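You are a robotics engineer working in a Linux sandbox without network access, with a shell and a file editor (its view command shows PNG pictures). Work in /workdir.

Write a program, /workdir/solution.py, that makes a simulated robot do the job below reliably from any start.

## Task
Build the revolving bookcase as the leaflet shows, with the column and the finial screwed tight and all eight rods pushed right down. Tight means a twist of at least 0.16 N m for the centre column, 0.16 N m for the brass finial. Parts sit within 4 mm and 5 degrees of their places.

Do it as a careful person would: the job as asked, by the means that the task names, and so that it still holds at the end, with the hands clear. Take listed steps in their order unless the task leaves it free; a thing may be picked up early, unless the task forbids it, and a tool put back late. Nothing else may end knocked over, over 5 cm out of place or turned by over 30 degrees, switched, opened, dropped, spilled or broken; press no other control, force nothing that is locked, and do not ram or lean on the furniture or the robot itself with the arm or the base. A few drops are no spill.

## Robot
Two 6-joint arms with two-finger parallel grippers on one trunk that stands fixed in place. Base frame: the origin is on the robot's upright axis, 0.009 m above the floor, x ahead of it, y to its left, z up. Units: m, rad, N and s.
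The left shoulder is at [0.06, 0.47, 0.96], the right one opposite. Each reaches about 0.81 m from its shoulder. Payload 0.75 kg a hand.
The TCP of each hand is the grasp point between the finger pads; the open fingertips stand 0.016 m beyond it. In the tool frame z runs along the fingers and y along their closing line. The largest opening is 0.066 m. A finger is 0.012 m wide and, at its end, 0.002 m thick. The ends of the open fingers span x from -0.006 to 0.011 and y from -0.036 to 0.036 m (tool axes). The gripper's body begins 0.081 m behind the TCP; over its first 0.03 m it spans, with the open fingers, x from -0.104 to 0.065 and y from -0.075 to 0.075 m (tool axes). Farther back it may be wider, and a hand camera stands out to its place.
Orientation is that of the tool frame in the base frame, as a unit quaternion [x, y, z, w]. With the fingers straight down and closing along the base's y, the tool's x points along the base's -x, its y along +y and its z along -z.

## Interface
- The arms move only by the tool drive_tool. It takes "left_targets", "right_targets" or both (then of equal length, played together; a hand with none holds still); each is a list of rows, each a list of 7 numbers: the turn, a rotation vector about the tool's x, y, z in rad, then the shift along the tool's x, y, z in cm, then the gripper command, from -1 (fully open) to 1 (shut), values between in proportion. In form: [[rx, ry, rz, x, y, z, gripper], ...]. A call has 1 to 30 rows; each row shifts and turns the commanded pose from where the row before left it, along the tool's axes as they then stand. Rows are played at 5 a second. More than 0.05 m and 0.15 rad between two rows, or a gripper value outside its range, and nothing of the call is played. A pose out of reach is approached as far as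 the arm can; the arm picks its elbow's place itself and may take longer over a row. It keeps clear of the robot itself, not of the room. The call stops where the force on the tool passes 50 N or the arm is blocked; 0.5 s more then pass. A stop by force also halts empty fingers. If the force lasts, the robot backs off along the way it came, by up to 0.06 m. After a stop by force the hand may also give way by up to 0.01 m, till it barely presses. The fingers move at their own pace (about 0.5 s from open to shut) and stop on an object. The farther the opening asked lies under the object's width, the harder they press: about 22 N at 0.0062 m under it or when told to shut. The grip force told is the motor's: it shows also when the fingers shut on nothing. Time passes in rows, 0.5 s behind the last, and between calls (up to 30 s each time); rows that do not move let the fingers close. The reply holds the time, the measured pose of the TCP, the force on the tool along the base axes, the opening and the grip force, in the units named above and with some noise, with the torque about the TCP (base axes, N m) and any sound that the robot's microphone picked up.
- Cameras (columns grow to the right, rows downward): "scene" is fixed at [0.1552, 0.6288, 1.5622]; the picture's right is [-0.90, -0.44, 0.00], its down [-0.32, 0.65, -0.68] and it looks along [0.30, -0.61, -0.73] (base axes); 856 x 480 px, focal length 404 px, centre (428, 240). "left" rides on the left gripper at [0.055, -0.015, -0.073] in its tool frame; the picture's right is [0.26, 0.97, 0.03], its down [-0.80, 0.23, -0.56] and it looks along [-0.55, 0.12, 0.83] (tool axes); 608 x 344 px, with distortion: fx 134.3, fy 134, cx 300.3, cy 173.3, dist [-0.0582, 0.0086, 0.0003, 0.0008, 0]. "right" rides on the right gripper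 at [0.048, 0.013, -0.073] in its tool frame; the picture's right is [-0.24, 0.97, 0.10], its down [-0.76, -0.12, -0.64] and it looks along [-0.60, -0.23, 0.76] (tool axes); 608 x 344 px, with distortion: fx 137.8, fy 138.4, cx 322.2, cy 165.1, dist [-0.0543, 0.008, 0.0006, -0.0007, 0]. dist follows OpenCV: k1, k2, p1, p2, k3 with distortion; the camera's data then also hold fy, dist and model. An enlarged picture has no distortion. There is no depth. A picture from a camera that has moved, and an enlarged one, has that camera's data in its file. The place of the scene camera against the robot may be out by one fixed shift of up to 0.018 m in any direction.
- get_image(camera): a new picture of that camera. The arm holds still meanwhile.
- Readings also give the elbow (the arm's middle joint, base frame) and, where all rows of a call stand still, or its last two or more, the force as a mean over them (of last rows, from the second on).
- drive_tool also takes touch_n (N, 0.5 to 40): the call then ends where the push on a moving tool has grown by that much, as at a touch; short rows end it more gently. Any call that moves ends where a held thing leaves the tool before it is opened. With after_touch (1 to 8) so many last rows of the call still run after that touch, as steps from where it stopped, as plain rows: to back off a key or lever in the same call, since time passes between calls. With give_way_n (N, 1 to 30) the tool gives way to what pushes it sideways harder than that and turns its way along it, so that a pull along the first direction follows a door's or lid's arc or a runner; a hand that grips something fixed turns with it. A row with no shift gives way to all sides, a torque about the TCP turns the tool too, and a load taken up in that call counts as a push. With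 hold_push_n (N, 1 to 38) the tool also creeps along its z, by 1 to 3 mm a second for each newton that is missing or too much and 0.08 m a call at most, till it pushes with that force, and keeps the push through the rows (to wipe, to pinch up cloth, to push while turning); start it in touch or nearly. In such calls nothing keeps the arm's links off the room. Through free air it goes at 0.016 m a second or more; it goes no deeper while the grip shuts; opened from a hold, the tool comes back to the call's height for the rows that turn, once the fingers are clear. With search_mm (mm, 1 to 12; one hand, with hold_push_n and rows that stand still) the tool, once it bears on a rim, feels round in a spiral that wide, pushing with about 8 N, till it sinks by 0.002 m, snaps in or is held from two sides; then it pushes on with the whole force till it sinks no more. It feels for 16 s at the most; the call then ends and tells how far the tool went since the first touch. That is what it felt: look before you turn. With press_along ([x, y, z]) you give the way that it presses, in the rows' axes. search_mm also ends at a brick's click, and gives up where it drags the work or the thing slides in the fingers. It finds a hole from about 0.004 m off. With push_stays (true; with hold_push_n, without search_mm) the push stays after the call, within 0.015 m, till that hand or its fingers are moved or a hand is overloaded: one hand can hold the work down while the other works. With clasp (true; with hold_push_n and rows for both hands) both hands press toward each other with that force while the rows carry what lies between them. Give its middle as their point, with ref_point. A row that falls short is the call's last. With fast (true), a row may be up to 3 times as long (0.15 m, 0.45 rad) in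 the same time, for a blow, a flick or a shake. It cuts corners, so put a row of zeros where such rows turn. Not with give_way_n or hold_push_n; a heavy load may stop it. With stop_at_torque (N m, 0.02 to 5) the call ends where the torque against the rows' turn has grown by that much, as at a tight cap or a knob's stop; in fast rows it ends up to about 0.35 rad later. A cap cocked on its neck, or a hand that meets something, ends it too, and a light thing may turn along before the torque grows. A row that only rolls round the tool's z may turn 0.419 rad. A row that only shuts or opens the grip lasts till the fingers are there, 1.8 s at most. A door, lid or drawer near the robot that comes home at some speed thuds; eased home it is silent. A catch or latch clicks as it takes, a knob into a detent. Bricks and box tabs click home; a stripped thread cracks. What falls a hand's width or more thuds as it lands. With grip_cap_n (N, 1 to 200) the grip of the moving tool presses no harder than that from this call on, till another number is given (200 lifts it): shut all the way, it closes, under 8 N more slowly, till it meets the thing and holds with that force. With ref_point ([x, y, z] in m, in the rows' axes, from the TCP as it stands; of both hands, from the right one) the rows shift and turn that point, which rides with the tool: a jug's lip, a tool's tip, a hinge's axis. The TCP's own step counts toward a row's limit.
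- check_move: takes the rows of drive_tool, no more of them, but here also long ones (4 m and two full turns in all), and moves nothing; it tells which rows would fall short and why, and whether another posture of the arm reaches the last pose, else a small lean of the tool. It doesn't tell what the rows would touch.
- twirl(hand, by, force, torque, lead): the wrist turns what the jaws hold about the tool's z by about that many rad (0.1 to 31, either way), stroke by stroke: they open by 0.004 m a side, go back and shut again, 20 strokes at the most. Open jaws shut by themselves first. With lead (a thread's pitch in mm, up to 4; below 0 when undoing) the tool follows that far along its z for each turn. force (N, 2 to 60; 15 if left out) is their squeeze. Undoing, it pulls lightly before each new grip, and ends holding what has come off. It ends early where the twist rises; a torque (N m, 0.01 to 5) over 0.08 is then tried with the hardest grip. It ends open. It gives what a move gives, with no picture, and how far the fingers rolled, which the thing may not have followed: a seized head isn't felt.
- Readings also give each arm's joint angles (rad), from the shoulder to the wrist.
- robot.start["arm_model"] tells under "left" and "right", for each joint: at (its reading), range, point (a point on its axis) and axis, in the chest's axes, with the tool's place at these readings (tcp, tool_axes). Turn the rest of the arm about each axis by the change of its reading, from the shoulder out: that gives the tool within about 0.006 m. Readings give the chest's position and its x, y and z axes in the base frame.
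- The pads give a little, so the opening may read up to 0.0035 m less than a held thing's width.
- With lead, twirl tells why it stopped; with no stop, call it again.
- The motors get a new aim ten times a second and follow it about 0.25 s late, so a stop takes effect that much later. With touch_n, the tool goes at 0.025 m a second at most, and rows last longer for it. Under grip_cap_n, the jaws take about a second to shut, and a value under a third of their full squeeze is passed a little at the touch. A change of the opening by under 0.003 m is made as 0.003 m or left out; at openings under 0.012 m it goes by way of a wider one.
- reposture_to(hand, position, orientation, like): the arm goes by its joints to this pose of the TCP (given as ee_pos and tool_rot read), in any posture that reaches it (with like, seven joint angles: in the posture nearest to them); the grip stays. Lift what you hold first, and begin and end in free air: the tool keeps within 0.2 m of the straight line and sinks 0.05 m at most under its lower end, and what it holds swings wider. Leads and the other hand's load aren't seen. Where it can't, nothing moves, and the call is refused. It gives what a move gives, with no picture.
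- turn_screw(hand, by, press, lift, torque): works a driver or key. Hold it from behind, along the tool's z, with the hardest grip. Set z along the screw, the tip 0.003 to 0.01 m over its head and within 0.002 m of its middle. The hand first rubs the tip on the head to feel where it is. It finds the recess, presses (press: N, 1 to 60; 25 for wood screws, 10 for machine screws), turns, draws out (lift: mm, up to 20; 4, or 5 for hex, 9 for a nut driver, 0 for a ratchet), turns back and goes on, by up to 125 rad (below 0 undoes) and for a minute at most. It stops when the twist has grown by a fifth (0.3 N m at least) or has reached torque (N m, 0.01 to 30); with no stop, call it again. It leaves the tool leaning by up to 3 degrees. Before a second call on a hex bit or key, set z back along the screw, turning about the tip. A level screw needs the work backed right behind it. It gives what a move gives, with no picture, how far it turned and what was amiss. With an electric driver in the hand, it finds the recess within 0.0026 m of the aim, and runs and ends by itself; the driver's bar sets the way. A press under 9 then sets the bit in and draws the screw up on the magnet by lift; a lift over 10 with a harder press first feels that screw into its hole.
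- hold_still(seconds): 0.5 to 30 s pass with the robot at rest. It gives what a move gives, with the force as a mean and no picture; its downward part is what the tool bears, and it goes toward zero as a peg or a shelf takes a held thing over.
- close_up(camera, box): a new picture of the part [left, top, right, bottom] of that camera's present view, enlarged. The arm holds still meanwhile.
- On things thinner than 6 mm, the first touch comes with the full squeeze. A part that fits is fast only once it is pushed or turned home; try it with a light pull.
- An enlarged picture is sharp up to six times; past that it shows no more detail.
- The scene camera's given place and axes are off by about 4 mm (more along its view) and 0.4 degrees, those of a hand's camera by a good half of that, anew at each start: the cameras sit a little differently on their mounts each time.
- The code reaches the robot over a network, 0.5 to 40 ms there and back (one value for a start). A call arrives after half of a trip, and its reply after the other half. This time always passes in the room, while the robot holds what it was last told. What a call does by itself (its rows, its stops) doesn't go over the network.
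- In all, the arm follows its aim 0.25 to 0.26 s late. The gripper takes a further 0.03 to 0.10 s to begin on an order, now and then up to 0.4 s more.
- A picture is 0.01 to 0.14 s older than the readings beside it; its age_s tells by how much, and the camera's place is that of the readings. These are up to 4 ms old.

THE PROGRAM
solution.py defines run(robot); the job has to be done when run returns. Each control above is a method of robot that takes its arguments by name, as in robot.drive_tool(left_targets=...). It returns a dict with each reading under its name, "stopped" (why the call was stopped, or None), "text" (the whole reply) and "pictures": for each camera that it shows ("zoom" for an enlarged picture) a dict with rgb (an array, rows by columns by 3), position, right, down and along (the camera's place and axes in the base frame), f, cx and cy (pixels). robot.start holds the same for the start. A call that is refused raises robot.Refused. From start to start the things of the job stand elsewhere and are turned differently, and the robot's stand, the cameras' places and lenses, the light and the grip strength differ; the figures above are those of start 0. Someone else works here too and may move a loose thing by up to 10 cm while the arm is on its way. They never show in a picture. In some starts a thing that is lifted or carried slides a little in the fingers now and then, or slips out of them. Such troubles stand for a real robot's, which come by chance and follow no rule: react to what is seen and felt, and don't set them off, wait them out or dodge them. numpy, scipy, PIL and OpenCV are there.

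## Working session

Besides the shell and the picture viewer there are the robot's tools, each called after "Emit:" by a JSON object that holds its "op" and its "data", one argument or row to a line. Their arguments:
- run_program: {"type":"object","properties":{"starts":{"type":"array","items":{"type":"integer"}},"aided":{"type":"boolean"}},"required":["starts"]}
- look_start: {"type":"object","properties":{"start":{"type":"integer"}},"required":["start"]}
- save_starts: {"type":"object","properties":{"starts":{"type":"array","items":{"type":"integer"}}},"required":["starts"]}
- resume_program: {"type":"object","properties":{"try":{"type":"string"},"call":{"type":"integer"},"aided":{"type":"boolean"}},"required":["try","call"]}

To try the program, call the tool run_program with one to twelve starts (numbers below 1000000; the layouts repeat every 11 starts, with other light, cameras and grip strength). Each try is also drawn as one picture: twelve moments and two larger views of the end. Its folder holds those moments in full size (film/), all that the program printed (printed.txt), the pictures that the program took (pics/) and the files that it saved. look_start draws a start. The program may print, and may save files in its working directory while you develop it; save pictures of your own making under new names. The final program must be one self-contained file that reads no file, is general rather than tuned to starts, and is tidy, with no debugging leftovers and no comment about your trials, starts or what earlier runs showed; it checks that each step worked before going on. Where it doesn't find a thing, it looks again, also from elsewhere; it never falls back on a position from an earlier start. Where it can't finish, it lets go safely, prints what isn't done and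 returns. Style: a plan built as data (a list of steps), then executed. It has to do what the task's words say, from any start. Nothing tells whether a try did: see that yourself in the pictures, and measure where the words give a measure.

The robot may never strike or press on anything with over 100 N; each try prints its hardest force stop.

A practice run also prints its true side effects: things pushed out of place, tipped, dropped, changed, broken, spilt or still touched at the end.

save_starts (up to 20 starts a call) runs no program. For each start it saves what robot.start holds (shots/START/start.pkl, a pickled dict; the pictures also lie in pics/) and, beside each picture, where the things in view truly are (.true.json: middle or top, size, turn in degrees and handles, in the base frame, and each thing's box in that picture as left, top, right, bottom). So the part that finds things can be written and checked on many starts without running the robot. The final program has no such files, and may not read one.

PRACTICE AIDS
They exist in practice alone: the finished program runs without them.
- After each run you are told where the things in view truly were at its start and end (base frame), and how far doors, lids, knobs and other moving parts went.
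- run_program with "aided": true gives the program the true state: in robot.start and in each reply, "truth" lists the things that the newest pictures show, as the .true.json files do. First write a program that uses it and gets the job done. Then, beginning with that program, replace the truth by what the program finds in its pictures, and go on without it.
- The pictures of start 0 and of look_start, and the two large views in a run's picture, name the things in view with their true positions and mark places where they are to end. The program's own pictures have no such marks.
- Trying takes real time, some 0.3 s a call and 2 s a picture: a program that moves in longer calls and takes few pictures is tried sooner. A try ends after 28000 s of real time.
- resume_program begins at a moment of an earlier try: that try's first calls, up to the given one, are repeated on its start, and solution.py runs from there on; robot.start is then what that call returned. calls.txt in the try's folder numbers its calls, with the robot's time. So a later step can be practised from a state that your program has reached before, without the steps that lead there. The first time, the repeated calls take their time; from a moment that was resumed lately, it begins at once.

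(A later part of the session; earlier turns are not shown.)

```bash
cd /workdir && wc -l src/*.py && cat src/f_scene.py
```

```text
   105 src/a_geom.py
   236 src/b_shapes.py
   178 src/b_tree.py
   268 src/c_vision.py
    78 src/d_kin.py
   216 src/e_arm.py
   160 src/f_scene.py
   172 src/g_plan.py
   479 src/h_hands.py
   392 src/i_job.py
  2284 total


# ---------------------------------------------------------------- what is where

TRUSTED, FOUND = 0.55, 0.62
WORK_AREA = np.array([[0.19, -0.66], [0.71, 0.58]])
SLID = spread([12, 12, 0.3], [0, 0, 6])


def rest_poses(kind):
    """The ways a kind of part may rest on the table, with its middle over the origin."""
    def around(frame, span, step):
        return [upright((0, 0, 0), angle * DEG) @ frame for angle in range(0, span, step)]

    if kind in ("shelf", "top"):
        return around(np.eye(4), 90, 10)
    if kind in HOLDERS:
        return around(np.eye(4), 180, 10)
    if kind == "column":
        return [np.eye(4)] + around(pose([-70 * MM, 0, 17.8 * MM], turn(EY * np.pi / 2)), 360, 12)
    return [np.eye(4)]


class Scene:
    """The estimate of the arms, the cameras and the parts, and the ways of looking at them."""

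    def __init__(self, robot):
        self.robot, self.belief, self.parts = robot, Belief(), []
        self.arms = [Arm(robot, name, self.belief) for name in ("left", "right")]
        picture = robot.start["pictures"]["scene"]
        self.camera = self.belief.add(Camera("scene", picture, picture_frame(picture)), spread(10, 0.4))
        self.table = self.belief.add(Node(pose([0, 0, 0.738])), spread([0, 0, 8], 0))
        self.plinth = Body("plinth", np.eye(4))

    @property
    def height(self):
        return self.table.place[2]

    def other(self, arm):
        return self.arms[arm is self.arms[0]]

    def every(self, kind):
        return [part for part in self.parts if part.kind == kind]

    def the(self, kind):
        return self.every(kind)[0]

    def put(self, part, parent, frame, deviations, about=None):
        part.size = self.belief.size
        self.belief.put(part, parent, frame, deviations, about)
        if part not in self.parts:
            self.parts.append(part)

    def rest(self, part, frame, deviations):
        """Notes that a part rests on the table."""
        corners = part.twin(frame).corners()
        lowest = corners[:, 2].min() if tilt(frame) < 0.1 else frame[2, 3] - np.abs(part.outline[:, 0]).max() * part.size * MM
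        self.put(part, self.table, shifted(frame, (self.height - lowest) * EZ), deviations, pose(corners.mean(0)))

    def screens(self, camera, *without):
        """All that may stand between a camera and a part."""
        robot = [body for arm in self.arms for body in arm.bodies()[:3 if camera is arm.camera else None]]
        return [part for part in self.parts if part not in without] + robot + [self.plinth]

    def view(self, camera, points, margin=10 * MM):
        """A close-up of some points, or None if they are out of the camera's sight."""
        box = camera.box(points, margin)
        if box is None:
            return None
        try:
            picture = self.robot.close_up(camera=camera.name, box=box)["pictures"]["zoom"]
        except self.robot.Refused:
            return None
        for arm in self.arms:
            if camera is arm.camera:
                arm.read_pose(picture_frame(picture) @ inverse(arm.mount))
        return View(picture, camera)

    def fit(self, view, part):
        return Fit(view, part, self.screens(view.camera, part), self.belief.sighting(part, view.camera)[1])

    def observe(self, view, part, leeway=None):
        """Updates a part from a view, and returns the share of its edges that were found; None if it is hidden.

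        The leeway (node, deviations, frame) tells what may have moved if the part is not where it was."""
        fit = view and self.fit(view, part)
        if not fit or fit.count < 14:
            return None
        if leeway and (fit.support < 0.75 or fit.surprise > 5):
            before = self.belief.covariance.copy()
            self.belief.loosen(*leeway)
            wider = self.fit(view, part)
            if wider.count >= 14 and wider.support > max(fit.support + (0.12 if fit.surprise < 5 else -0.02), TRUSTED):
                fit = wider
            else:
                self.belief.covariance = before
        if fit.support < TRUSTED or fit.surprise > 6:
            return min(fit.support, TRUSTED - 0.01)
        self.belief.absorb(fit)
        return fit.support

    def look(self, camera, part, leeway=None):
        doubt = self.belief.doubt(part, camera, part.place)[:3].max()
        return self.observe(self.view(camera, part.corners(), 15 * MM + 2.5 * doubt), part, leeway)

    def tiles(self, camera, area=WORK_AREA):
        """Close-ups that cover an area, each with the middles of the cells that it shows."""
        counts = np.ceil(np.ptp(area, axis=0) / 0.262).astype(int)
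        xs, ys = (low + (np.arange(count) + 0.5) * (high - low) / count for low, high, count in zip(*area, counts))
        rows = [np.array([[x, y, self.height] for x in xs]) for y in ys]
        corners = np.array([[x, y, z] for x in (-0.15, 0.15) for y in (-0.22, 0.22) for z in (0, 0.12)])
        views = [(self.view(camera, (cells[:, None] + corners).reshape(-1, 3)), cells) for cells in rows]
        return [(view, cells) for view, cells in views if view]

    def search(self, sought, tiles, without):
        """The best fit of a body that rests anywhere in the tiles, borne out by a close-up; else None."""
        step = np.clip(0.07 * sought.ball()[1], 3 * MM, 6 * MM if sought.kind == "stand" else 10 * MM)
        others = [part for part in self.parts if part not in without]
        hits = [(*sweep(view, sought.twin(shifted(frame, cell)), others, 0.135, step), view)
                for view, cells in tiles for cell in cells for frame in rest_poses(sought.kind)]
        growth = 0.008 + np.sqrt(self.belief.covariance[0, 0])

        def refit(view, frame, reach):
            part = sought.twin(frame)
            root = np.diag(np.r_[np.zeros(6), growth])
            root[:6, :6] = twists(pose(part.ball()[0]), part.place) * spread([reach / MM, reach / MM, 0.5], [0, 0, 5])
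            return Fit(view, part, self.screens(view.camera, *without), root @ root.T)

        rough = [(score, refit(view, frame, step)) for score, frame, view in sorted(hits, key=lambda hit: -hit[0])[:10]]
        rough = [fit for score, fit in sorted(rough, key=lambda pair: -pair[0] - pair[1].support) if fit.count >= 20]
        close = []
        for fit in rough[:5]:
            if fit.support > max(0.4, rough[0].support - 0.2) and all(norm(fit.found.place - c.body.place) > 0.012 for c in close):
                view = self.view(fit.view.camera, fit.found.corners(), 15 * MM)
                close += [refit(view, fit.found.frame, 3 * MM)] if view else []
        return max((fit for fit in close if fit.support > FOUND and fit.count >= 30), key=lambda fit: fit.support, default=None)

    def bare_table(self):
        """Points, 2 cm apart, well within the plain and unbroken surface on which the parts lie."""
        grid = np.stack(np.meshgrid(np.arange(0.17, 0.72, 0.004), np.arange(-0.8, 0.8, 0.004), [self.height]), -1)[:, :, 0]
        points, eye, shape = grid.reshape(-1, 3), self.camera.place, grid.shape[:2]
        view = self.view(self.camera, points[::37])
        tone = np.stack(tones(cv2.GaussianBlur(view.sample(view.project(grid)), (0, 0), 0.8)), -1)

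        def grown(mask, cells):
            return cv2.dilate(mask.astype(np.uint8), cv2.getStructuringElement(cv2.MORPH_ELLIPSE, (2 * cells + 1,) * 2)) > 0

        def within(outline):
            hull = ConvexHull(outline[:, :2]).equations
            return (grid[..., :2] @ hull[:, :2].T + hull[:, 2]).max(-1) < 0

        amid = within(np.concatenate([part.corners() for part in self.parts]))
        hidden = grown(np.isfinite(cast_rays(eye, unit(points - eye), self.screens(self.camera))[0]).reshape(shape), 3)
        plain = (np.abs(tone - np.median(tone[amid & ~hidden], 0)) < [0.6, 0.1, 0.12]).all(-1) & view.shows(view.project(grid))
        smooth = (cv2.morphologyEx(tone, cv2.MORPH_GRADIENT, np.ones((3, 3))) < [0.13, 0.05, 0.06]).all(-1)
        patches = cv2.connectedComponents((~grown(hidden | ~plain | ~smooth, 2)).astype(np.uint8), connectivity=4)[1]
        wide = np.isin(patches, patches[~grown(patches == 0, 9)])
        surface = grown(np.isin(patches, patches[~grown(~amid, 5) | grown(amid, 14) & wide]) & (patches > 0), 2)
        known = within(grid[surface | amid]) & (surface | amid | plain & ~hidden | grown(hidden, 2) & grown(amid, 8))
        return grid[::5, ::5][~grown(~known, 7)[::5, ::5]]
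```

```bash
cd /workdir && cat src/i_job.py
```

```text
# ---------------------------------------------------------------- the job

LANDMARKS = ("shelf", "top", "rack", "stand", "foot")
SMALL_PARTS = ("column", "ring", "finial")
SCREWED = ("column", "finial")
SWEEP = 156 * MM


def from_stretch(points, a, b):
    """Level distances of points from the stretch between a and b."""
    run, offsets = (b - a)[:2], (points - a)[..., :2]
    share = np.clip(offsets @ run / max(run @ run, 1e-9), 0, 1)
    return np.linalg.norm(offsets - share[..., None] * run, axis=-1)


def in_holder(part):
    return getattr(part.parent, "kind", None) in HOLDERS


class Job:
    """The steps of the build. Each one checks its own result and may be run again after a setback."""

    def __init__(self, robot):
        self.robot, self.scene = robot, Scene(robot)
        self.hands = Hands(self.scene)
        self.belief, self.pilot = self.scene.belief, self.hands.pilot
        self.bare, self.site, self.wanted = None, None, None

    def find(self, part, tiles):
        """Looks for a part, or a holder with what stands in it, anywhere in some close-ups; tells whether it is there."""
        scene = self.scene
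        content, slots = HOLDERS.get(part.kind, (None, ()))
        inside = [other for other in scene.parts if other.parent is part]
        slots = () if part in scene.parts else slots
        places = [slot[:3, 3] for slot in slots] + [part.local(other.place) for other in inside if content]
        fit = scene.search(part.filled(places) if places else part, tiles, [part, *inside])
        if fit:
            scene.rest(part, fit.found.frame, spread([15, 15, 0.1], [0, 0, 4]))
            for slot in slots:
                scene.put(Body(content), part, part.seat(slot), spread([1.2, 0.7, 0.7], [1.2, 1.2 * (content == "rod"), 0.5]))
            scene.observe(fit.view, part)
        return bool(fit)

    def vantages(self):
        """Sets of close-ups of the table: with the arms parked, and then from either hand held over it."""
        scene = self.scene
        self.hands.employ(None)
        yield scene.tiles(scene.camera)
        for out, arm in itertools.product((0.1, 0.4), scene.arms):
            spot = np.array([0.42, arm.side * out, scene.height])
            self.hands.employ(arm)
            goals, joints = self.pilot.gaze_poses(arm, spot, (0.36, 0.46), (0, 0.8))
            self.pilot.face(arm, spot[None], goals, joints, -10 * goals[:, 2, 3])
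            yield scene.tiles(arm.camera, spot[:2] + [[-0.23, -0.26], [0.29, 0.26]])
            yield scene.tiles(scene.camera)

    def seek(self, part):
        if not any(self.find(part, tiles) for tiles in self.vantages()):
            raise Setback(f"the {part.kind} is nowhere to be seen")

    def missing(self):
        return (Body(kind, size=self.belief.size) for kind in LANDMARKS + SMALL_PARTS if not self.scene.every(kind))

    def survey(self):
        """Finds what the scene camera shows, and looks further only while there is too little to calibrate on."""
        for tiles in self.vantages():
            for part in self.missing():
                self.find(part, tiles)
            if sum(part.kind in LANDMARKS for part in self.missing()) < 2:
                return
        raise Setback("too few parts are to be seen")

    def gather(self):
        for part in self.missing():
            self.seek(part)
        self.hands.employ(None)
        for part in self.scene.parts:
            self.scene.look(self.scene.camera, part)
        self.bare = self.scene.bare_table()

    def calibrate(self):
        """Looks at the large parts from many postures, which tells where each arm and camera truly is."""
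        scene = self.scene
        for arm in scene.arms:
            self.hands.employ(arm)
            near = sorted((part for part in scene.parts if part.kind in LANDMARKS), key=lambda part: norm(part.place - arm.shoulder))[:3]
            for count, roll in enumerate((0, 0, 0, 1.2, -1.2, 1.2, -1.2, 1.2, -1.2)):
                try:
                    self.pilot.inspect(arm, near[count % 3], (0.24, 0.36), (-0.2, 0.9), (roll - 0.4, roll + 0.4), 60 * MM)
                except Setback:
                    continue
                for part in near[count % 3:] + near[:count % 3]:
                    scene.look(arm.camera, part, self.hands.leeway(part) if count > 2 else None)
            if self.belief.doubt(arm.tool, near[0], arm.tool.place)[3:].max() > 0.6 * DEG:
                raise Setback(f"the {arm.name} hand's camera saw too little")

    def choose_site(self, arm):
        """Where the bookcase revolves freely, both arms reach it and the given one gets right over its axis."""
        scene, sweep = self.scene, SWEEP * self.belief.size
        sites = np.stack(np.meshgrid(np.arange(0.19 + sweep, 0.5, 0.004), np.arange(-0.2, 0.2, 0.004), [scene.height]), -1).reshape(-1, 3)
        cost = 30 * np.maximum(away(sites, arm.shoulder) - 0.522, 0) + away(sites, scene.other(arm).shoulder)
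        for kind, radius, weight in (("rack", sweep + 0.015, 30), ("stand", sweep + 0.015, 30), ("top", 0.1, 60), ("top", sweep + 0.01, 3)):
            cost += weight * np.maximum(radius - scene.the(kind).distance(sites), 0)
        return sites[cost.argmin()]

    def free_spots(self, part):
        """Where a part can stand on the table, clear of the others."""
        spots = self.bare * [1, 1, 0] + self.scene.height * EZ
        if part.kind in SMALL_PARTS:
            points, gap = np.outer([0, 0.04], EZ), 55 * MM
        else:
            points, gap = skin_of(part, part.frame) - part.place, 15 * MM
        room = self.pilot.gaps(spots[:, None] + points, 0, [other for other in self.scene.parts if other is not part])
        return spots[(room > gap) & (spots[:, 0] + points[:, 0].min() - gap > 0.19)]

    def fetch(self, part, goals, rise, liking=None, **wishes):
        """Takes a part in a way that gets it to one of the goals, if need be by standing it elsewhere first."""
        self.wanted = part
        for arm in self.scene.arms:
            if arm.load:
                move = arm.load is part and self.hands.regoal(arm, goals, rise)
                if move:
                    return move
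                self.hands.put_back()
        move = self.hands.plan(part, goals, rise, liking, **wishes)
        if move is None and part.kind not in ("partition", "rod"):
            spots = pose(self.free_spots(part))
            onward = self.hands.onward(part, spots, goals[::1 + len(goals) // 200], rise, liking)
            stops = (spots[:, None] @ ANY_TURN).reshape(-1, 4, 4)
            relay = self.hands.plan(part, stops, 80 * MM, extra=np.repeat(onward, len(ANY_TURN)))
            if relay:
                self.hands.take(part, relay)
                self.hands.set_down(relay, stops[relay.choice])
                move = self.hands.plan(part, goals, rise, liking, **wishes)
        if move is None:
            raise Setback(f"the {part.kind} is out of reach")
        self.hands.take(part, move)
        return move

    def make_room(self):
        """Stands aside what is in the bookcase's way. What is screwed on goes to the arm that has more room for it."""
        scene, size = self.scene, self.belief.size
        spots = self.free_spots(scene.the("column"))
        arm = max(scene.arms, key=lambda arm: (away(spots, arm.shoulder) < 0.45).sum())
        self.site = site = self.choose_site(arm)

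        def leeway(points, kind):
            track = from_stretch(points, scene.the("foot").place, site) - 0.081 * size
            return np.minimum(track, away(points, site) - SWEEP * size - 0.025) if kind in SCREWED else track

        for kind in ("shelf", "column", "finial", "ring"):
            part = scene.the(kind)
            stranded = kind in SCREWED and away(part.place, arm.shoulder) > 0.55
            if leeway(skin_of(part, part.frame), kind).min() < 0.012 or stranded or tilt(part.frame) > 1:
                spots, stance = self.free_spots(part), upright(np.zeros(3), part.yaw)
                reach = np.min([away(spots, one.shoulder) for one in ([arm] if kind in SCREWED else scene.arms)], axis=0)
                spots = spots[(leeway(spots[:, None] + skin_of(part, stance), kind).min(1) > 0.025) & (reach < 0.53) & (reach > 0.26)]
                goals = (pose(spots)[:, None] @ (ANY_TURN if kind in SMALL_PARTS else stance)).reshape(-1, 4, 4)
                move = self.fetch(part, goals, 80 * MM, extra=2 * away(goals[:, :3, 3], part.place))
                self.hands.set_down(move, goals[move.choice])

    def draw_foot(self):
        """Slides the foot, which is too heavy to lift, to the site; one finger pushes on the spindle."""
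        foot = self.wanted = self.scene.the("foot")
        for _ in range(5):
            shift = level(self.site - foot.place)
            if norm(shift) < 7 * MM:
                self.hands.focus = foot.place + np.outer([0.06, 0.22], EZ), self.scene.parts
                return
            across = foot.frame[:3, :3].T @ np.cross(EZ, unit(shift))
            move = self.hands.plan(foot, shifted(foot.frame, shift)[None], 60 * MM, lambda axes: 8 * (axes[:, :, 1] @ across) ** 2)
            if move is None:
                raise Setback("the foot is out of reach")
            self.hands.seize(foot, move)
            self.hands.drag(foot, move, shift)
        raise Setback("the foot does not come")

    def fetch_for(self, part, host, seats, depth, **wishes):
        """Takes a part to the best of the seats, which are given in the host's mm; returns the move and that seat as a node."""
        move = self.fetch(part, host.seat(seats), (depth + 22) * MM, **wishes)
        return move, Node(inverse(host.frame) @ host.seat(seats[move.choice]), host)

    def stack(self, kind, host, height, depth, turns=ANY_TURN):
        """Threads a part onto the bookcase's axis."""
        part, host = self.scene.the(kind), self.scene.the(host)
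        if part.parent is not host:
            move, goal = self.fetch_for(part, host, pose(height * EZ) @ turns, depth)
            self.hands.bring(move.arm, goal, depth * MM * host.size)
            self.hands.lower(move.arm, goal, depth * MM * host.size)
            self.hands.release(move, goal, (depth + 15) * MM)
        self.hands.examine(part)

    @property
    def station(self):
        """The bearing, from the bookcase's axis, at which rods go in: between the robot and the arm that fetches them."""
        arm = min(self.scene.arms, key=lambda arm: away(self.scene.the("stand").place, arm.shoulder))
        return bearing(arm.shoulder - self.site) + arm.side * 45 * DEG

    def stack_board(self, kind, host, height, depth):
        """The shelf goes on with a pair of rod holes at the station, and the top square with it."""
        yaw = self.station - bearing(ROD_HOLES[:2].sum(0)) if kind == "shelf" else self.scene.the("shelf").yaw
        self.stack(kind, host, height, depth, upright(np.zeros(3), yaw - self.scene.the(host).yaw) @ QUARTERS)

    def screw(self, kind, host, height):
        hands, part, host = self.hands, self.scene.the(kind), self.scene.the(host)
        if part.parent is host:
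            move = self.regrip(part, plumb)
        else:
            move, goal = self.fetch_for(part, host, pose((height + 6.5) * EZ) @ ANY_TURN, 5, liking=plumb)
            hands.start_thread(move.arm, goal)
            self.scene.put(part, host, shifted(goal.frame, -1 * MM * EZ), SEATED)
        hands.let_go(move.arm, move.handle, 5 * MM)
        hands.tighten(part, move)
        self.scene.put(part, host, host.seat(pose(height * EZ)), spread([0.3, 0.3, 2], 0.3))
        hands.review(move.arm)
        hands.examine(part)
        if host.local(part.place)[2] > height + 3.5:
            raise Setback(f"the {kind} got tight short of its seat")

    def regrip(self, part, liking):
        move = self.hands.plan(part, part.frame[None], 30 * MM, liking)
        if move is None:
            raise Setback(f"the {part.kind} is out of reach")
        self.hands.seize(part, move)
        return move

    def fitted(self, kind):
        return [part for part in self.scene.every(kind) if part.parent is self.scene.the("shelf")]

    def vacant(self, kind, places):
        """Which of the places in the shelf hold no part of that kind yet."""
        return np.array([all(away(place, part.place) > 12 * MM for part in self.fitted(kind)) for place in self.scene.the("shelf").at(places)])

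    def next_of(self, kind):
        """Of the parts of a kind that are still to go in, one that has left its holder, or else the nearest to an arm."""
        left = [part for part in self.scene.every(kind) if part.parent is not self.scene.the("shelf")]
        return min(left, key=lambda part: (in_holder(part), min(away(part.place, arm.shoulder) for arm in self.scene.arms)))

    def slot_partition(self, number):
        """Brings a partition in from the side, just over the shelf, and lowers it into a groove that is turned within reach."""
        if len(self.fitted("partition")) >= number:
            return
        hands, shelf, part = self.hands, self.scene.the("shelf"), self.next_of("partition")
        grooves = shifted(GROOVES[self.vacant("partition", GROOVES[:, :3, 3])], 8 * EZ)
        seats = np.r_[grooves, grooves @ QUARTERS[2]]

        def asides():
            return shelf.seat(np.r_[grooves, grooves])[:, :3, :3] @ [22 * MM, 22 * MM, 0]

        def manner(arm, tools):
            return hands.effort(arm, shifted(tools, np.repeat(asides(), len(tools) // len(seats), 0)), 35 * MM)

        if self.fitted("partition") and part.parent in self.scene.parts:
            hands.present(self.fitted("partition"), [0, np.pi / 2, -np.pi / 2], lambda: hands.plan(part, shelf.seat(seats), 30 * MM, manner=manner))
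        move, goal = self.fetch_for(part, shelf, seats, 8.5, manner=manner)
        hands.bring(move.arm, goal, 8.5 * MM, asides()[move.choice])
        hands.lower(move.arm, goal, 8.5 * MM)
        hands.release(move, goal, 50 * MM)

    def straighten(self):
        """Stands up any partition that leans in its groove."""
        hands = self.hands
        for _ in range(6):
            for part in self.fitted("partition"):
                hands.gauge(part)
            part = max(self.fitted("partition"), key=lambda part: tilt(part.offset))
            if tilt(part.offset) < 2 * DEG:
                return
            part.offset = upright(part.offset[:3, 3], bearing(part.offset[:, 0]))
            hands.present(self.fitted("rod") or [other for other in self.fitted("partition") if other is not part],
                          np.arange(-180, 180, 20) * DEG, lambda: hands.flank(part))
            hands.right(part)
        raise Setback("the partitions do not stay upright")

    def thread_rod(self, rod):
        """Turns a vacant hole to the station and feeds a rod's tip through the top board there."""
        hands, shelf, top = self.hands, self.scene.the("shelf"), self.scene.the("top")
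        holes = ROD_HOLES[self.vacant("rod", ROD_HOLES)]
        offsets = np.array([wrap(self.station - shelf.yaw - bearing(hole)) for hole in holes])
        nearest = np.abs(offsets).argmin()
        if len(holes) == len(ROD_HOLES):
            pair = apply(upright(shelf.place, self.station - bearing(ROD_HOLES[:2].sum(0))), ROD_HOLES[:2] * shelf.size * MM)
            hands.focus = np.concatenate([pair + height * EZ for height in (0.03, 0.1, 0.22)]), self.scene.every("rod")
        elif abs(offsets[nearest]) > 30 * DEG and rod.parent in self.scene.parts:
            hands.revolve(self.fitted("rod"), offsets[np.abs(offsets - offsets[nearest]) < 0.4].mean())
        outward = unit(level(shelf.at(holes[nearest]) - shelf.place))
        mouth = ROD_HOLES[away(top.at(ROD_HOLES), shelf.at(holes[nearest])).argmin()]
        move, goal = self.fetch_for(rod, top, pose(mouth) @ ANY_TURN, 10, manner=lambda arm, tools: (
            4 * (1 - (tools[:, :3, 1] @ outward) ** 2) + hands.effort(arm, tools, -0.17)))
        hands.bring(move.arm, goal, 10 * MM)
        hands.lower(move.arm, goal, 10 * MM, 4 * MM)
        hands.origin = Node(shifted(goal.offset, -158 * MM * top.size * EZ), top), move

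    def insert_rod(self, number):
        hands, shelf, top = self.hands, self.scene.the("shelf"), self.scene.the("top")
        while len(self.fitted("rod")) < number:
            rod = self.next_of("rod")
            if (rod.parent if rod.parent in self.scene.parts else hands.origin[0].parent) is not top:
                self.thread_rod(rod)
            hole = ROD_HOLES[away(shelf.at(ROD_HOLES), rod.place).argmin()]
            move, goal = self.fetch_for(rod, shelf, pose(hole + 8 * EZ) @ ANY_TURN, 8.5)
            top.offset = top.offset @ upright(np.zeros(3), self.skew)
            hands.plunge(move.arm, goal, 8.5 * MM)
            move.arm.press(8.0)
            hands.shortfall(move.arm, goal)
            hands.release(move, goal, 40 * MM)
            self.check_rod(rod)

    @property
    def skew(self):
        """The turn that would set the top board square with the shelf."""
        return wrap(self.scene.the("shelf").yaw - self.scene.the("top").yaw, np.pi / 2)

    def check_rod(self, rod):
        if self.hands.gauge(rod) > 12:
            self.belief.attach(rod, self.scene.the("top"))
            raise Setback("a rod is not right down")

    def check_all(self):
        """Makes sure that the later steps have upset nothing."""
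        self.insert_rod(len(ROD_HOLES))
        self.straighten()
        for rod in self.fitted("rod"):
            self.check_rod(rod)
        for arm in self.scene.arms:
            self.hands.review(arm)
        if abs(self.skew) > 1.2 * DEG:
            self.hands.revolve(self.fitted("rod"), 0)

    def recover(self):
        """Frees the hand after a setback, and finds the wanted part again unless that is still held."""
        scene, hands, part = self.scene, self.hands, self.wanted
        for arm in scene.arms:
            if arm.name not in hands.posts:
                hands.disengage(arm)
            if hands.focus:
                hands.review(arm)
        if part is None or any(arm.load for arm in scene.arms):
            return
        if in_holder(part) or part.parent is scene.table:
            try:
                hands.confirm(part)
            except Setback:
                self.seek(part if part.parent is scene.table else part.parent)

    def stand_down(self):
        """Lets go of everything safely and clears the hands away."""
        for arm, means in itertools.product(self.scene.arms, (self.hands.put_back, self.hands.put_down)):
            with contextlib.suppress(Setback):
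                if arm.load:
                    means()
        with contextlib.suppress(Setback):
            self.hands.employ(None)

    def attempt(self, step):
        for _ in range(6):
            try:
                step.action(self, *step.arguments)
                return True
            except Setback as setback:
                print(f"{step.title}: {setback}")
            with contextlib.suppress(Setback):
                self.recover()
        return False


Step = namedtuple("Step", "title action arguments", defaults=[()])
PLAN = [
    Step("find the parts", Job.survey),
    Step("calibrate the arms", Job.calibrate),
    Step("find the hidden parts", Job.gather),
    Step("make room", Job.make_room),
    Step("foot within reach", Job.draw_foot),
    Step("ring on the spindle", Job.stack, ("ring", "foot", 26, 62.5)),
    Step("shelf on the spindle", Job.stack_board, ("shelf", "foot", 36, 52.5)),
    Step("column screwed tight", Job.screw, ("column", "foot", 76)),
    *(Step(f"partition {n} in its groove", Job.slot_partition, (n,)) for n in range(1, 5)),
    Step("partitions upright", Job.straighten),
    Step("top board on the pin", Job.stack_board, ("top", "column", 130, 40)),
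    *(Step(f"rod {n} pushed down", Job.insert_rod, (n,)) for n in range(1, 9)),
    Step("finial screwed tight", Job.screw, ("finial", "column", 158.5)),
    Step("everything in its place", Job.check_all),
]


def run(robot):
    job = Job(robot)
    undone = list(itertools.dropwhile(job.attempt, PLAN))
    job.stand_down()
    print("Not done: " + "; ".join(step.title for step in undone) if undone else "The bookcase is built.")
```

```bash
cd /workdir && sed -n 1,250p src/h_hands.py
```

```text
# ---------------------------------------------------------------- taking, carrying and setting down

Handle = namedtuple("Handle", "spots pad width opening leans cants", defaults=[(0,)])
Move = namedtuple("Move", "cost arm handle hold choice")

STANDING = {
    "foot": Handle([(0, 0, 48)], (2, 6), 12, 44, range(0, 61, 10)),
    "ring": Handle([(0, 0, 6)], (3, 13), 42, 64, range(-10, 31, 10)),
    "shelf": Handle([(0, 0, 27)], (3, 13), 38, 64, range(-10, 51, 10)),
    "column": Handle([(0, 0, 114)], (1, 13), 35.4, 62, range(-10, 51, 10)),
    "partition": Handle([(x, 0, 134) for x in (-44, -22, 0, 22, 44)], (3, 13), 8, 32, range(-70, 71, 10), range(-25, 26, 5)),
    "top": Handle([(0, 0, 18)], (3, 13), 37.4, 64, range(-10, 41, 10)),
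    "rod": Handle([(0, 0, 180)], (3, 13), 14, 34, range(-10, 61, 10)),
    "finial": Handle([(0, 0, 7)], (1, 13), 29.6, 54, range(-10, 31, 10)),
}
LYING = {
    "column": Handle([(0, 0, 74)], (3, 8), 29.7, 58, [*range(-90, -44, 15), *range(45, 91, 15)]),
}
OUTER_END = Handle([(x, 0, z) for x in (-54, 54) for z in (60, 85)], (3, 13), 8, 30, [*range(-90, -49, 10), *range(50, 91, 10)])
IN_GRIP = spread([1, 0.3, 1], [1.2, 2, 1])
SLIPPED = spread([2, 0.3, 3], [2, 6, 3])
SEATED = spread([0.3, 0.3, 0.7], [0.4, 0.4, 2])
LOOSE = {
    ("shelf", "foot"): spread(0.3, [0.3, 0.3, 6]),
    ("top", "column"): spread(0.3, [0.2, 0.2, 6]),
    ("partition", "shelf"): spread([0.5, 0.5, 2], [3, 0.7, 0.2]),
    ("rod", "shelf"): spread([1, 1, 4], [1.5, 1.5, 0]),
}
STROKE, PITCH, TIGHT = 2.3, 1.4 * MM, 0.18
SPINS = np.arange(0, 360, 15) * DEG
ANY_TURN = pose(axes=rotations(2, SPINS))


def holds_on(part, frame, liking=None, handle=None):
    """The handle of a part that rests at a frame, the tool poses on it in the part's frame, and what each costs."""
    lying = tilt(frame) > 1
    handle = handle or (LYING if lying else STANDING)[part.kind]
    spins = [bearing(-frame[2, :3])] if lying else [0, np.pi] if part.kind == "partition" else SPINS
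    spot, spin, lean, cant = (grid.ravel() for grid in np.meshgrid(
        range(len(handle.spots)), spins, np.array(handle.leans) * DEG, np.array(handle.cants) * DEG))
    axes = rotations(2, spin + np.pi * (lying & (lean < 0))) @ rotations(1, -lean) @ rotations(0, cant) @ POINTING_DOWN
    spots = np.array(handle.spots)[spot] * part.size * MM
    cost = 0.8 * lean ** 2 + 40 * cant ** 2 + 600 * spots[:, 0] ** 2
    return handle, pose(spots - axes @ pad(handle), axes), cost + (liking(axes) if liking else 0)


def squeezed(holds, handle):
    """The holds once the part is free, and the fingers have pressed it nearly square with them."""
    cant = np.arcsin(holds[..., 1, 2] * holds[..., 1, 1].round()) * (len(handle.cants) > 1)
    return holds @ pose(pad(handle), rotations(0, cant - np.clip(cant, -5 * DEG, 5 * DEG))) @ pose(-pad(handle))


def plumb(axes):
    """Allows only holds along the part's axis."""
    return np.where(axes[:, 2, 2] < -0.999, 0, np.inf)


def pad(handle):
    return MM * np.array([handle.pad[0], 0, handle.pad[1]])


def tool_for(part, frame, shift=np.zeros(3)):
    """The tool pose that has the held part at a frame."""
    return shifted(frame, shift) @ inverse(part.offset)


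def headroom(part, handle):
    """How far over its hold the hand is clear of a part, or the part clear of its holder."""
    return max(50 * MM, part.corners()[:, 2].max() - part.at(handle.spots[0])[2] + 20 * MM)


class Hands:
    """Picks parts up, carries them and lowers them into place."""

    def __init__(self, scene):
        self.scene, self.belief, self.pilot = scene, scene.belief, Pilot(scene)
        self.focus, self.posts, self.origin = None, {}, None

    def effort(self, arm, tools, rise):
        return 0.5 * sum(awkwardness(arm.linkage.solve(shifted(tools, height * EZ))) for height in (0, rise))

    def crowded(self, arm, tools, cost, rise, part, handle):
        """The costs of the cheapest tool poses, raised where the hand has little room; infinite for the rest."""
        order = np.argsort(cost)[:min(500, np.isfinite(cost).sum())]
        out = np.full(len(cost), np.inf)
        if len(order):
            room = np.min([self.pilot.elbow_room(arm, arm.linkage.solve(shifted(tools[order], height * EZ)), handle.opening * MM, part)
                           for height in (2 * MM, rise / 2, rise)], axis=0)
            out[order] = np.where(room > 7 * MM, cost[order] + ramp(room, 25 * MM, 7 * MM) ** 2, np.inf)
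        return out

    def grips(self, arm, part, liking=None):
        """The handle of a part, the holds on it that an arm can take, and what each costs."""
        handle, holds, cost = holds_on(part, part.frame, liking)
        picks, lift = part.frame @ holds, headroom(part, handle)
        cost = self.crowded(arm, picks, cost + self.effort(arm, picks, lift), lift, part, handle)
        return handle, holds[np.isfinite(cost)], cost[np.isfinite(cost)]

    def plan(self, part, goals, rise, liking=None, extra=0.0, manner=None):
        """The best way to carry a part to one of the goal frames, or None.

        Costs come from the liking for each hold, the extra for each goal and the manner of each last tool pose."""
        moves = []
        for arm in self.scene.arms:
            handle, holds, cost = self.grips(arm, part, liking)
            if len(holds) and len(goals):
                places = (goals[:, None] @ squeezed(holds, handle)).reshape(-1, 4, 4)
                total = np.add.outer(np.broadcast_to(extra, len(goals)), cost).ravel() + self.effort(arm, places, rise)
                total = self.crowded(arm, places, total + (manner(arm, places) if manner else 0), rise, part, handle)
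                choice, hold = divmod(int(total.argmin()), len(holds))
                moves.append(Move(total.min(), arm, handle, holds[hold], choice))
        return min((move for move in moves if np.isfinite(move.cost)), key=lambda move: move.cost, default=None)

    def onward(self, part, stops, goals, rise, liking):
        """For each frame where the part might be stood on its way, the least cost of going on from there."""
        handle, holds, cost = holds_on(part, stops[0], liking)
        return np.min([(self.effort(arm, stops[:, None] @ holds, 80 * MM) + cost
                        + self.effort(arm, goals[:, None] @ holds, rise).min(0)).min(1) for arm in self.scene.arms], axis=0)

    def employ(self, arm):
        """Gives the table to one arm, while the other watches the focus; with none, both park."""
        focus = arm and self.focus
        for other in self.scene.arms:
            if other is not arm and self.posts.get(other.name, other) is not focus:
                self.posts.pop(other.name, None)
                if focus is None:
                    self.pilot.park(other)
                else:
                    self.pilot.watch(other, *focus)
                self.posts[other.name] = focus
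        self.posts.pop(arm and arm.name, None)

    def leeway(self, part):
        """What may have moved when a part is not where it was."""
        for arm in self.scene.arms:
            if part is arm.load:
                return part, SLIPPED, arm.tool.frame @ pose(14 * MM * EZ)
        while part.parent is not self.scene.table:
            if (part.kind, part.parent.kind) in LOOSE:
                return part, LOOSE[part.kind, part.parent.kind], part.frame
            part = part.parent
        return part, SLID, pose(part.ball()[0])

    def confirm(self, part, *cameras):
        """Updates a part from the first camera that shows it, beginning with the given ones."""
        for camera in dict.fromkeys((*cameras, self.scene.camera, *(arm.camera for arm in self.scene.arms))):
            if (self.scene.look(camera, part, self.leeway(part)) or 0) >= TRUSTED:
                return
        raise Setback(f"the {part.kind} is not where it was")

    def outlooks(self, part):
        """Cameras to look at a part with: as they stand, and then those of hands that are brought up to it."""
        arms = sorted(self.scene.arms, key=lambda arm: away(part.place, arm.shoulder))
        yield from (arms[0].camera, self.scene.camera, arms[1].camera)
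        for arm in arms * 2:
            with contextlib.suppress(Setback):
                self.employ(arm)
                self.pilot.inspect(arm, part, *[(0.22, 0.4), (0.4, 1.45)] * (part.kind == "partition"))
                yield arm.camera

    def examine(self, part):
        """Confirms a part, if need be by going to look at it."""
        if not any((self.scene.look(camera, part, self.leeway(part)) or 0) >= TRUSTED for camera in self.outlooks(part)):
            raise Setback(f"the {part.kind} is not where it was")

    def gauge(self, part):
        """Measures afresh how a loose part sits, from as many places as it takes; returns its height in its host's mm."""
        self.belief.loosen(*self.leeway(part))
        for camera in self.outlooks(part):
            self.scene.look(camera, part)
            if (self.belief.doubt(part, part.parent, part.place)[2:5] < [1 * MM, 0.5 * DEG, 0.5 * DEG]).all():
                return part.parent.local(part.place)[2]
        raise Setback(f"the pictures do not show how the {part.kind} sits")

    def seize(self, part, move):
        """Comes down on a part with a look at each stage, and shuts the fingers on it."""
        arm, handle = move.arm, move.handle
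        self.employ(arm)
        arm.opening, lift = handle.opening * MM, headroom(part, handle)
        self.pilot.travel(arm, shifted(part.frame @ move.hold, lift * EZ))
        for height, tolerance in ((0.7 * lift, 4 * MM), (4 * MM, 2.5 * MM)):
            self.confirm(part, arm.camera)
            arm.settle(shifted(part.frame @ move.hold, height * EZ), tolerance)
        self.confirm(part, arm.camera)
        self.pinch(part, arm, handle, apply(part.frame @ move.hold, pad(handle)))

    def pinch(self, part, arm, handle, spot):
        arm.trim(Node(pose(pad(handle)), arm.tool), spot, tolerance=0.7 * MM)
        arm.jaws(0)
        if not -5 * MM < arm.width - handle.width * part.size * MM < 3 * MM:
            arm.jaws(handle.opening * MM)
            raise Setback(f"the fingers missed the {part.kind}")

    def take(self, part, move):
        arm, lift = move.arm, headroom(part, move.handle)
        self.seize(part, move)
        spot = apply(part.frame @ move.hold, pad(move.handle))
        across = arm.tool.frame[:3, 1]
        centred = shifted(part.frame, across * (across @ (arm.tool.place - spot)))
        self.origin = Node(part.offset, part.parent), move
        self.scene.put(part, arm.tool, centred, IN_GRIP, arm.tool.frame @ pose(pad(move.handle)))
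        arm.load = part
        arm.settle(self.pilot.above(arm, lift), 4 * MM)
        righting = inverse(squeezed(move.hold, move.handle)) @ move.hold
        part.offset = righting @ part.offset
        self.belief.loosen(part, np.r_[np.zeros(3), 0.4 * turn_of(righting[:3, :3])], arm.tool.frame @ pose(pad(move.handle)))
        self.sight(arm)

    def drag(self, part, move, shift):
        """Slides a seized part over the table, leading it by as much as it takes."""
        arm, lead, done = move.arm, np.zeros(3), np.zeros(3)
        start, origin = arm.tool.frame, part.frame
        for _ in range(20):
            stage = done + unit(shift - done) * min(norm(shift - done), 25 * MM)
            goal = arm.linkage.solve(shifted(start, stage + lead + 1 * MM * EZ))
            if norm(shift - done) < 3 * MM or norm(lead) > 45 * MM or not np.isfinite(goal).all():
                break
            arm.send([goal + np.sign(goal - arm.joints) * PLAY] * 2, 4 * MM)
            done = arm.tool.place - start[:3, 3]
            lead += (stage - done) * [0.6, 0.6, 0.3]
            done = level(done)
            self.scene.rest(part, shifted(origin, done), spread([5, 5, 0.1], 0))
        self.let_go(arm, move.handle, 70 * MM)
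        self.confirm(part, arm.camera)

    def let_go(self, arm, handle, rise):
        arm.load = None
        arm.ease()
        arm.jaws(handle.opening * MM)
        arm.glide(self.pilot.above(arm, rise))

    def sight(self, arm, host=None):
        """Updates the part in the hand, and the part that is to take it, from every camera that looks their way."""
        scene, part, leeway = self.scene, arm.load, self.leeway(arm.load)
        self.belief.loosen(part, 0.1 * SLIPPED, leeway[2])
        cameras = [arm.camera, scene.camera] + [scene.other(arm).camera] * bool(self.focus)
        if host and max(scene.look(camera, host, self.leeway(host)) or 0 for camera in cameras) < TRUSTED:
            self.review(arm)
        for slip in (SLIPPED, 2.5 * SLIPPED):
            if max(scene.look(camera, part, (part, slip, leeway[2])) or 0 for camera in cameras) >= TRUSTED:
                return
        raise Setback(f"the {part.kind} is not as it was in the fingers")

    def bring(self, arm, goal, depth, aside=np.zeros(3)):
        """Carries the part in the hand to where it begins to enter the goal node, the given depth over it."""
        self.pilot.travel(arm, tool_for(arm.load, goal.frame, aside + (depth + 22 * MM) * EZ))
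        self.sight(arm, goal.parent)
        arm.settle(tool_for(arm.load, goal.frame, aside + (depth + 14 * MM) * EZ), 3 * MM, arm.load)
```

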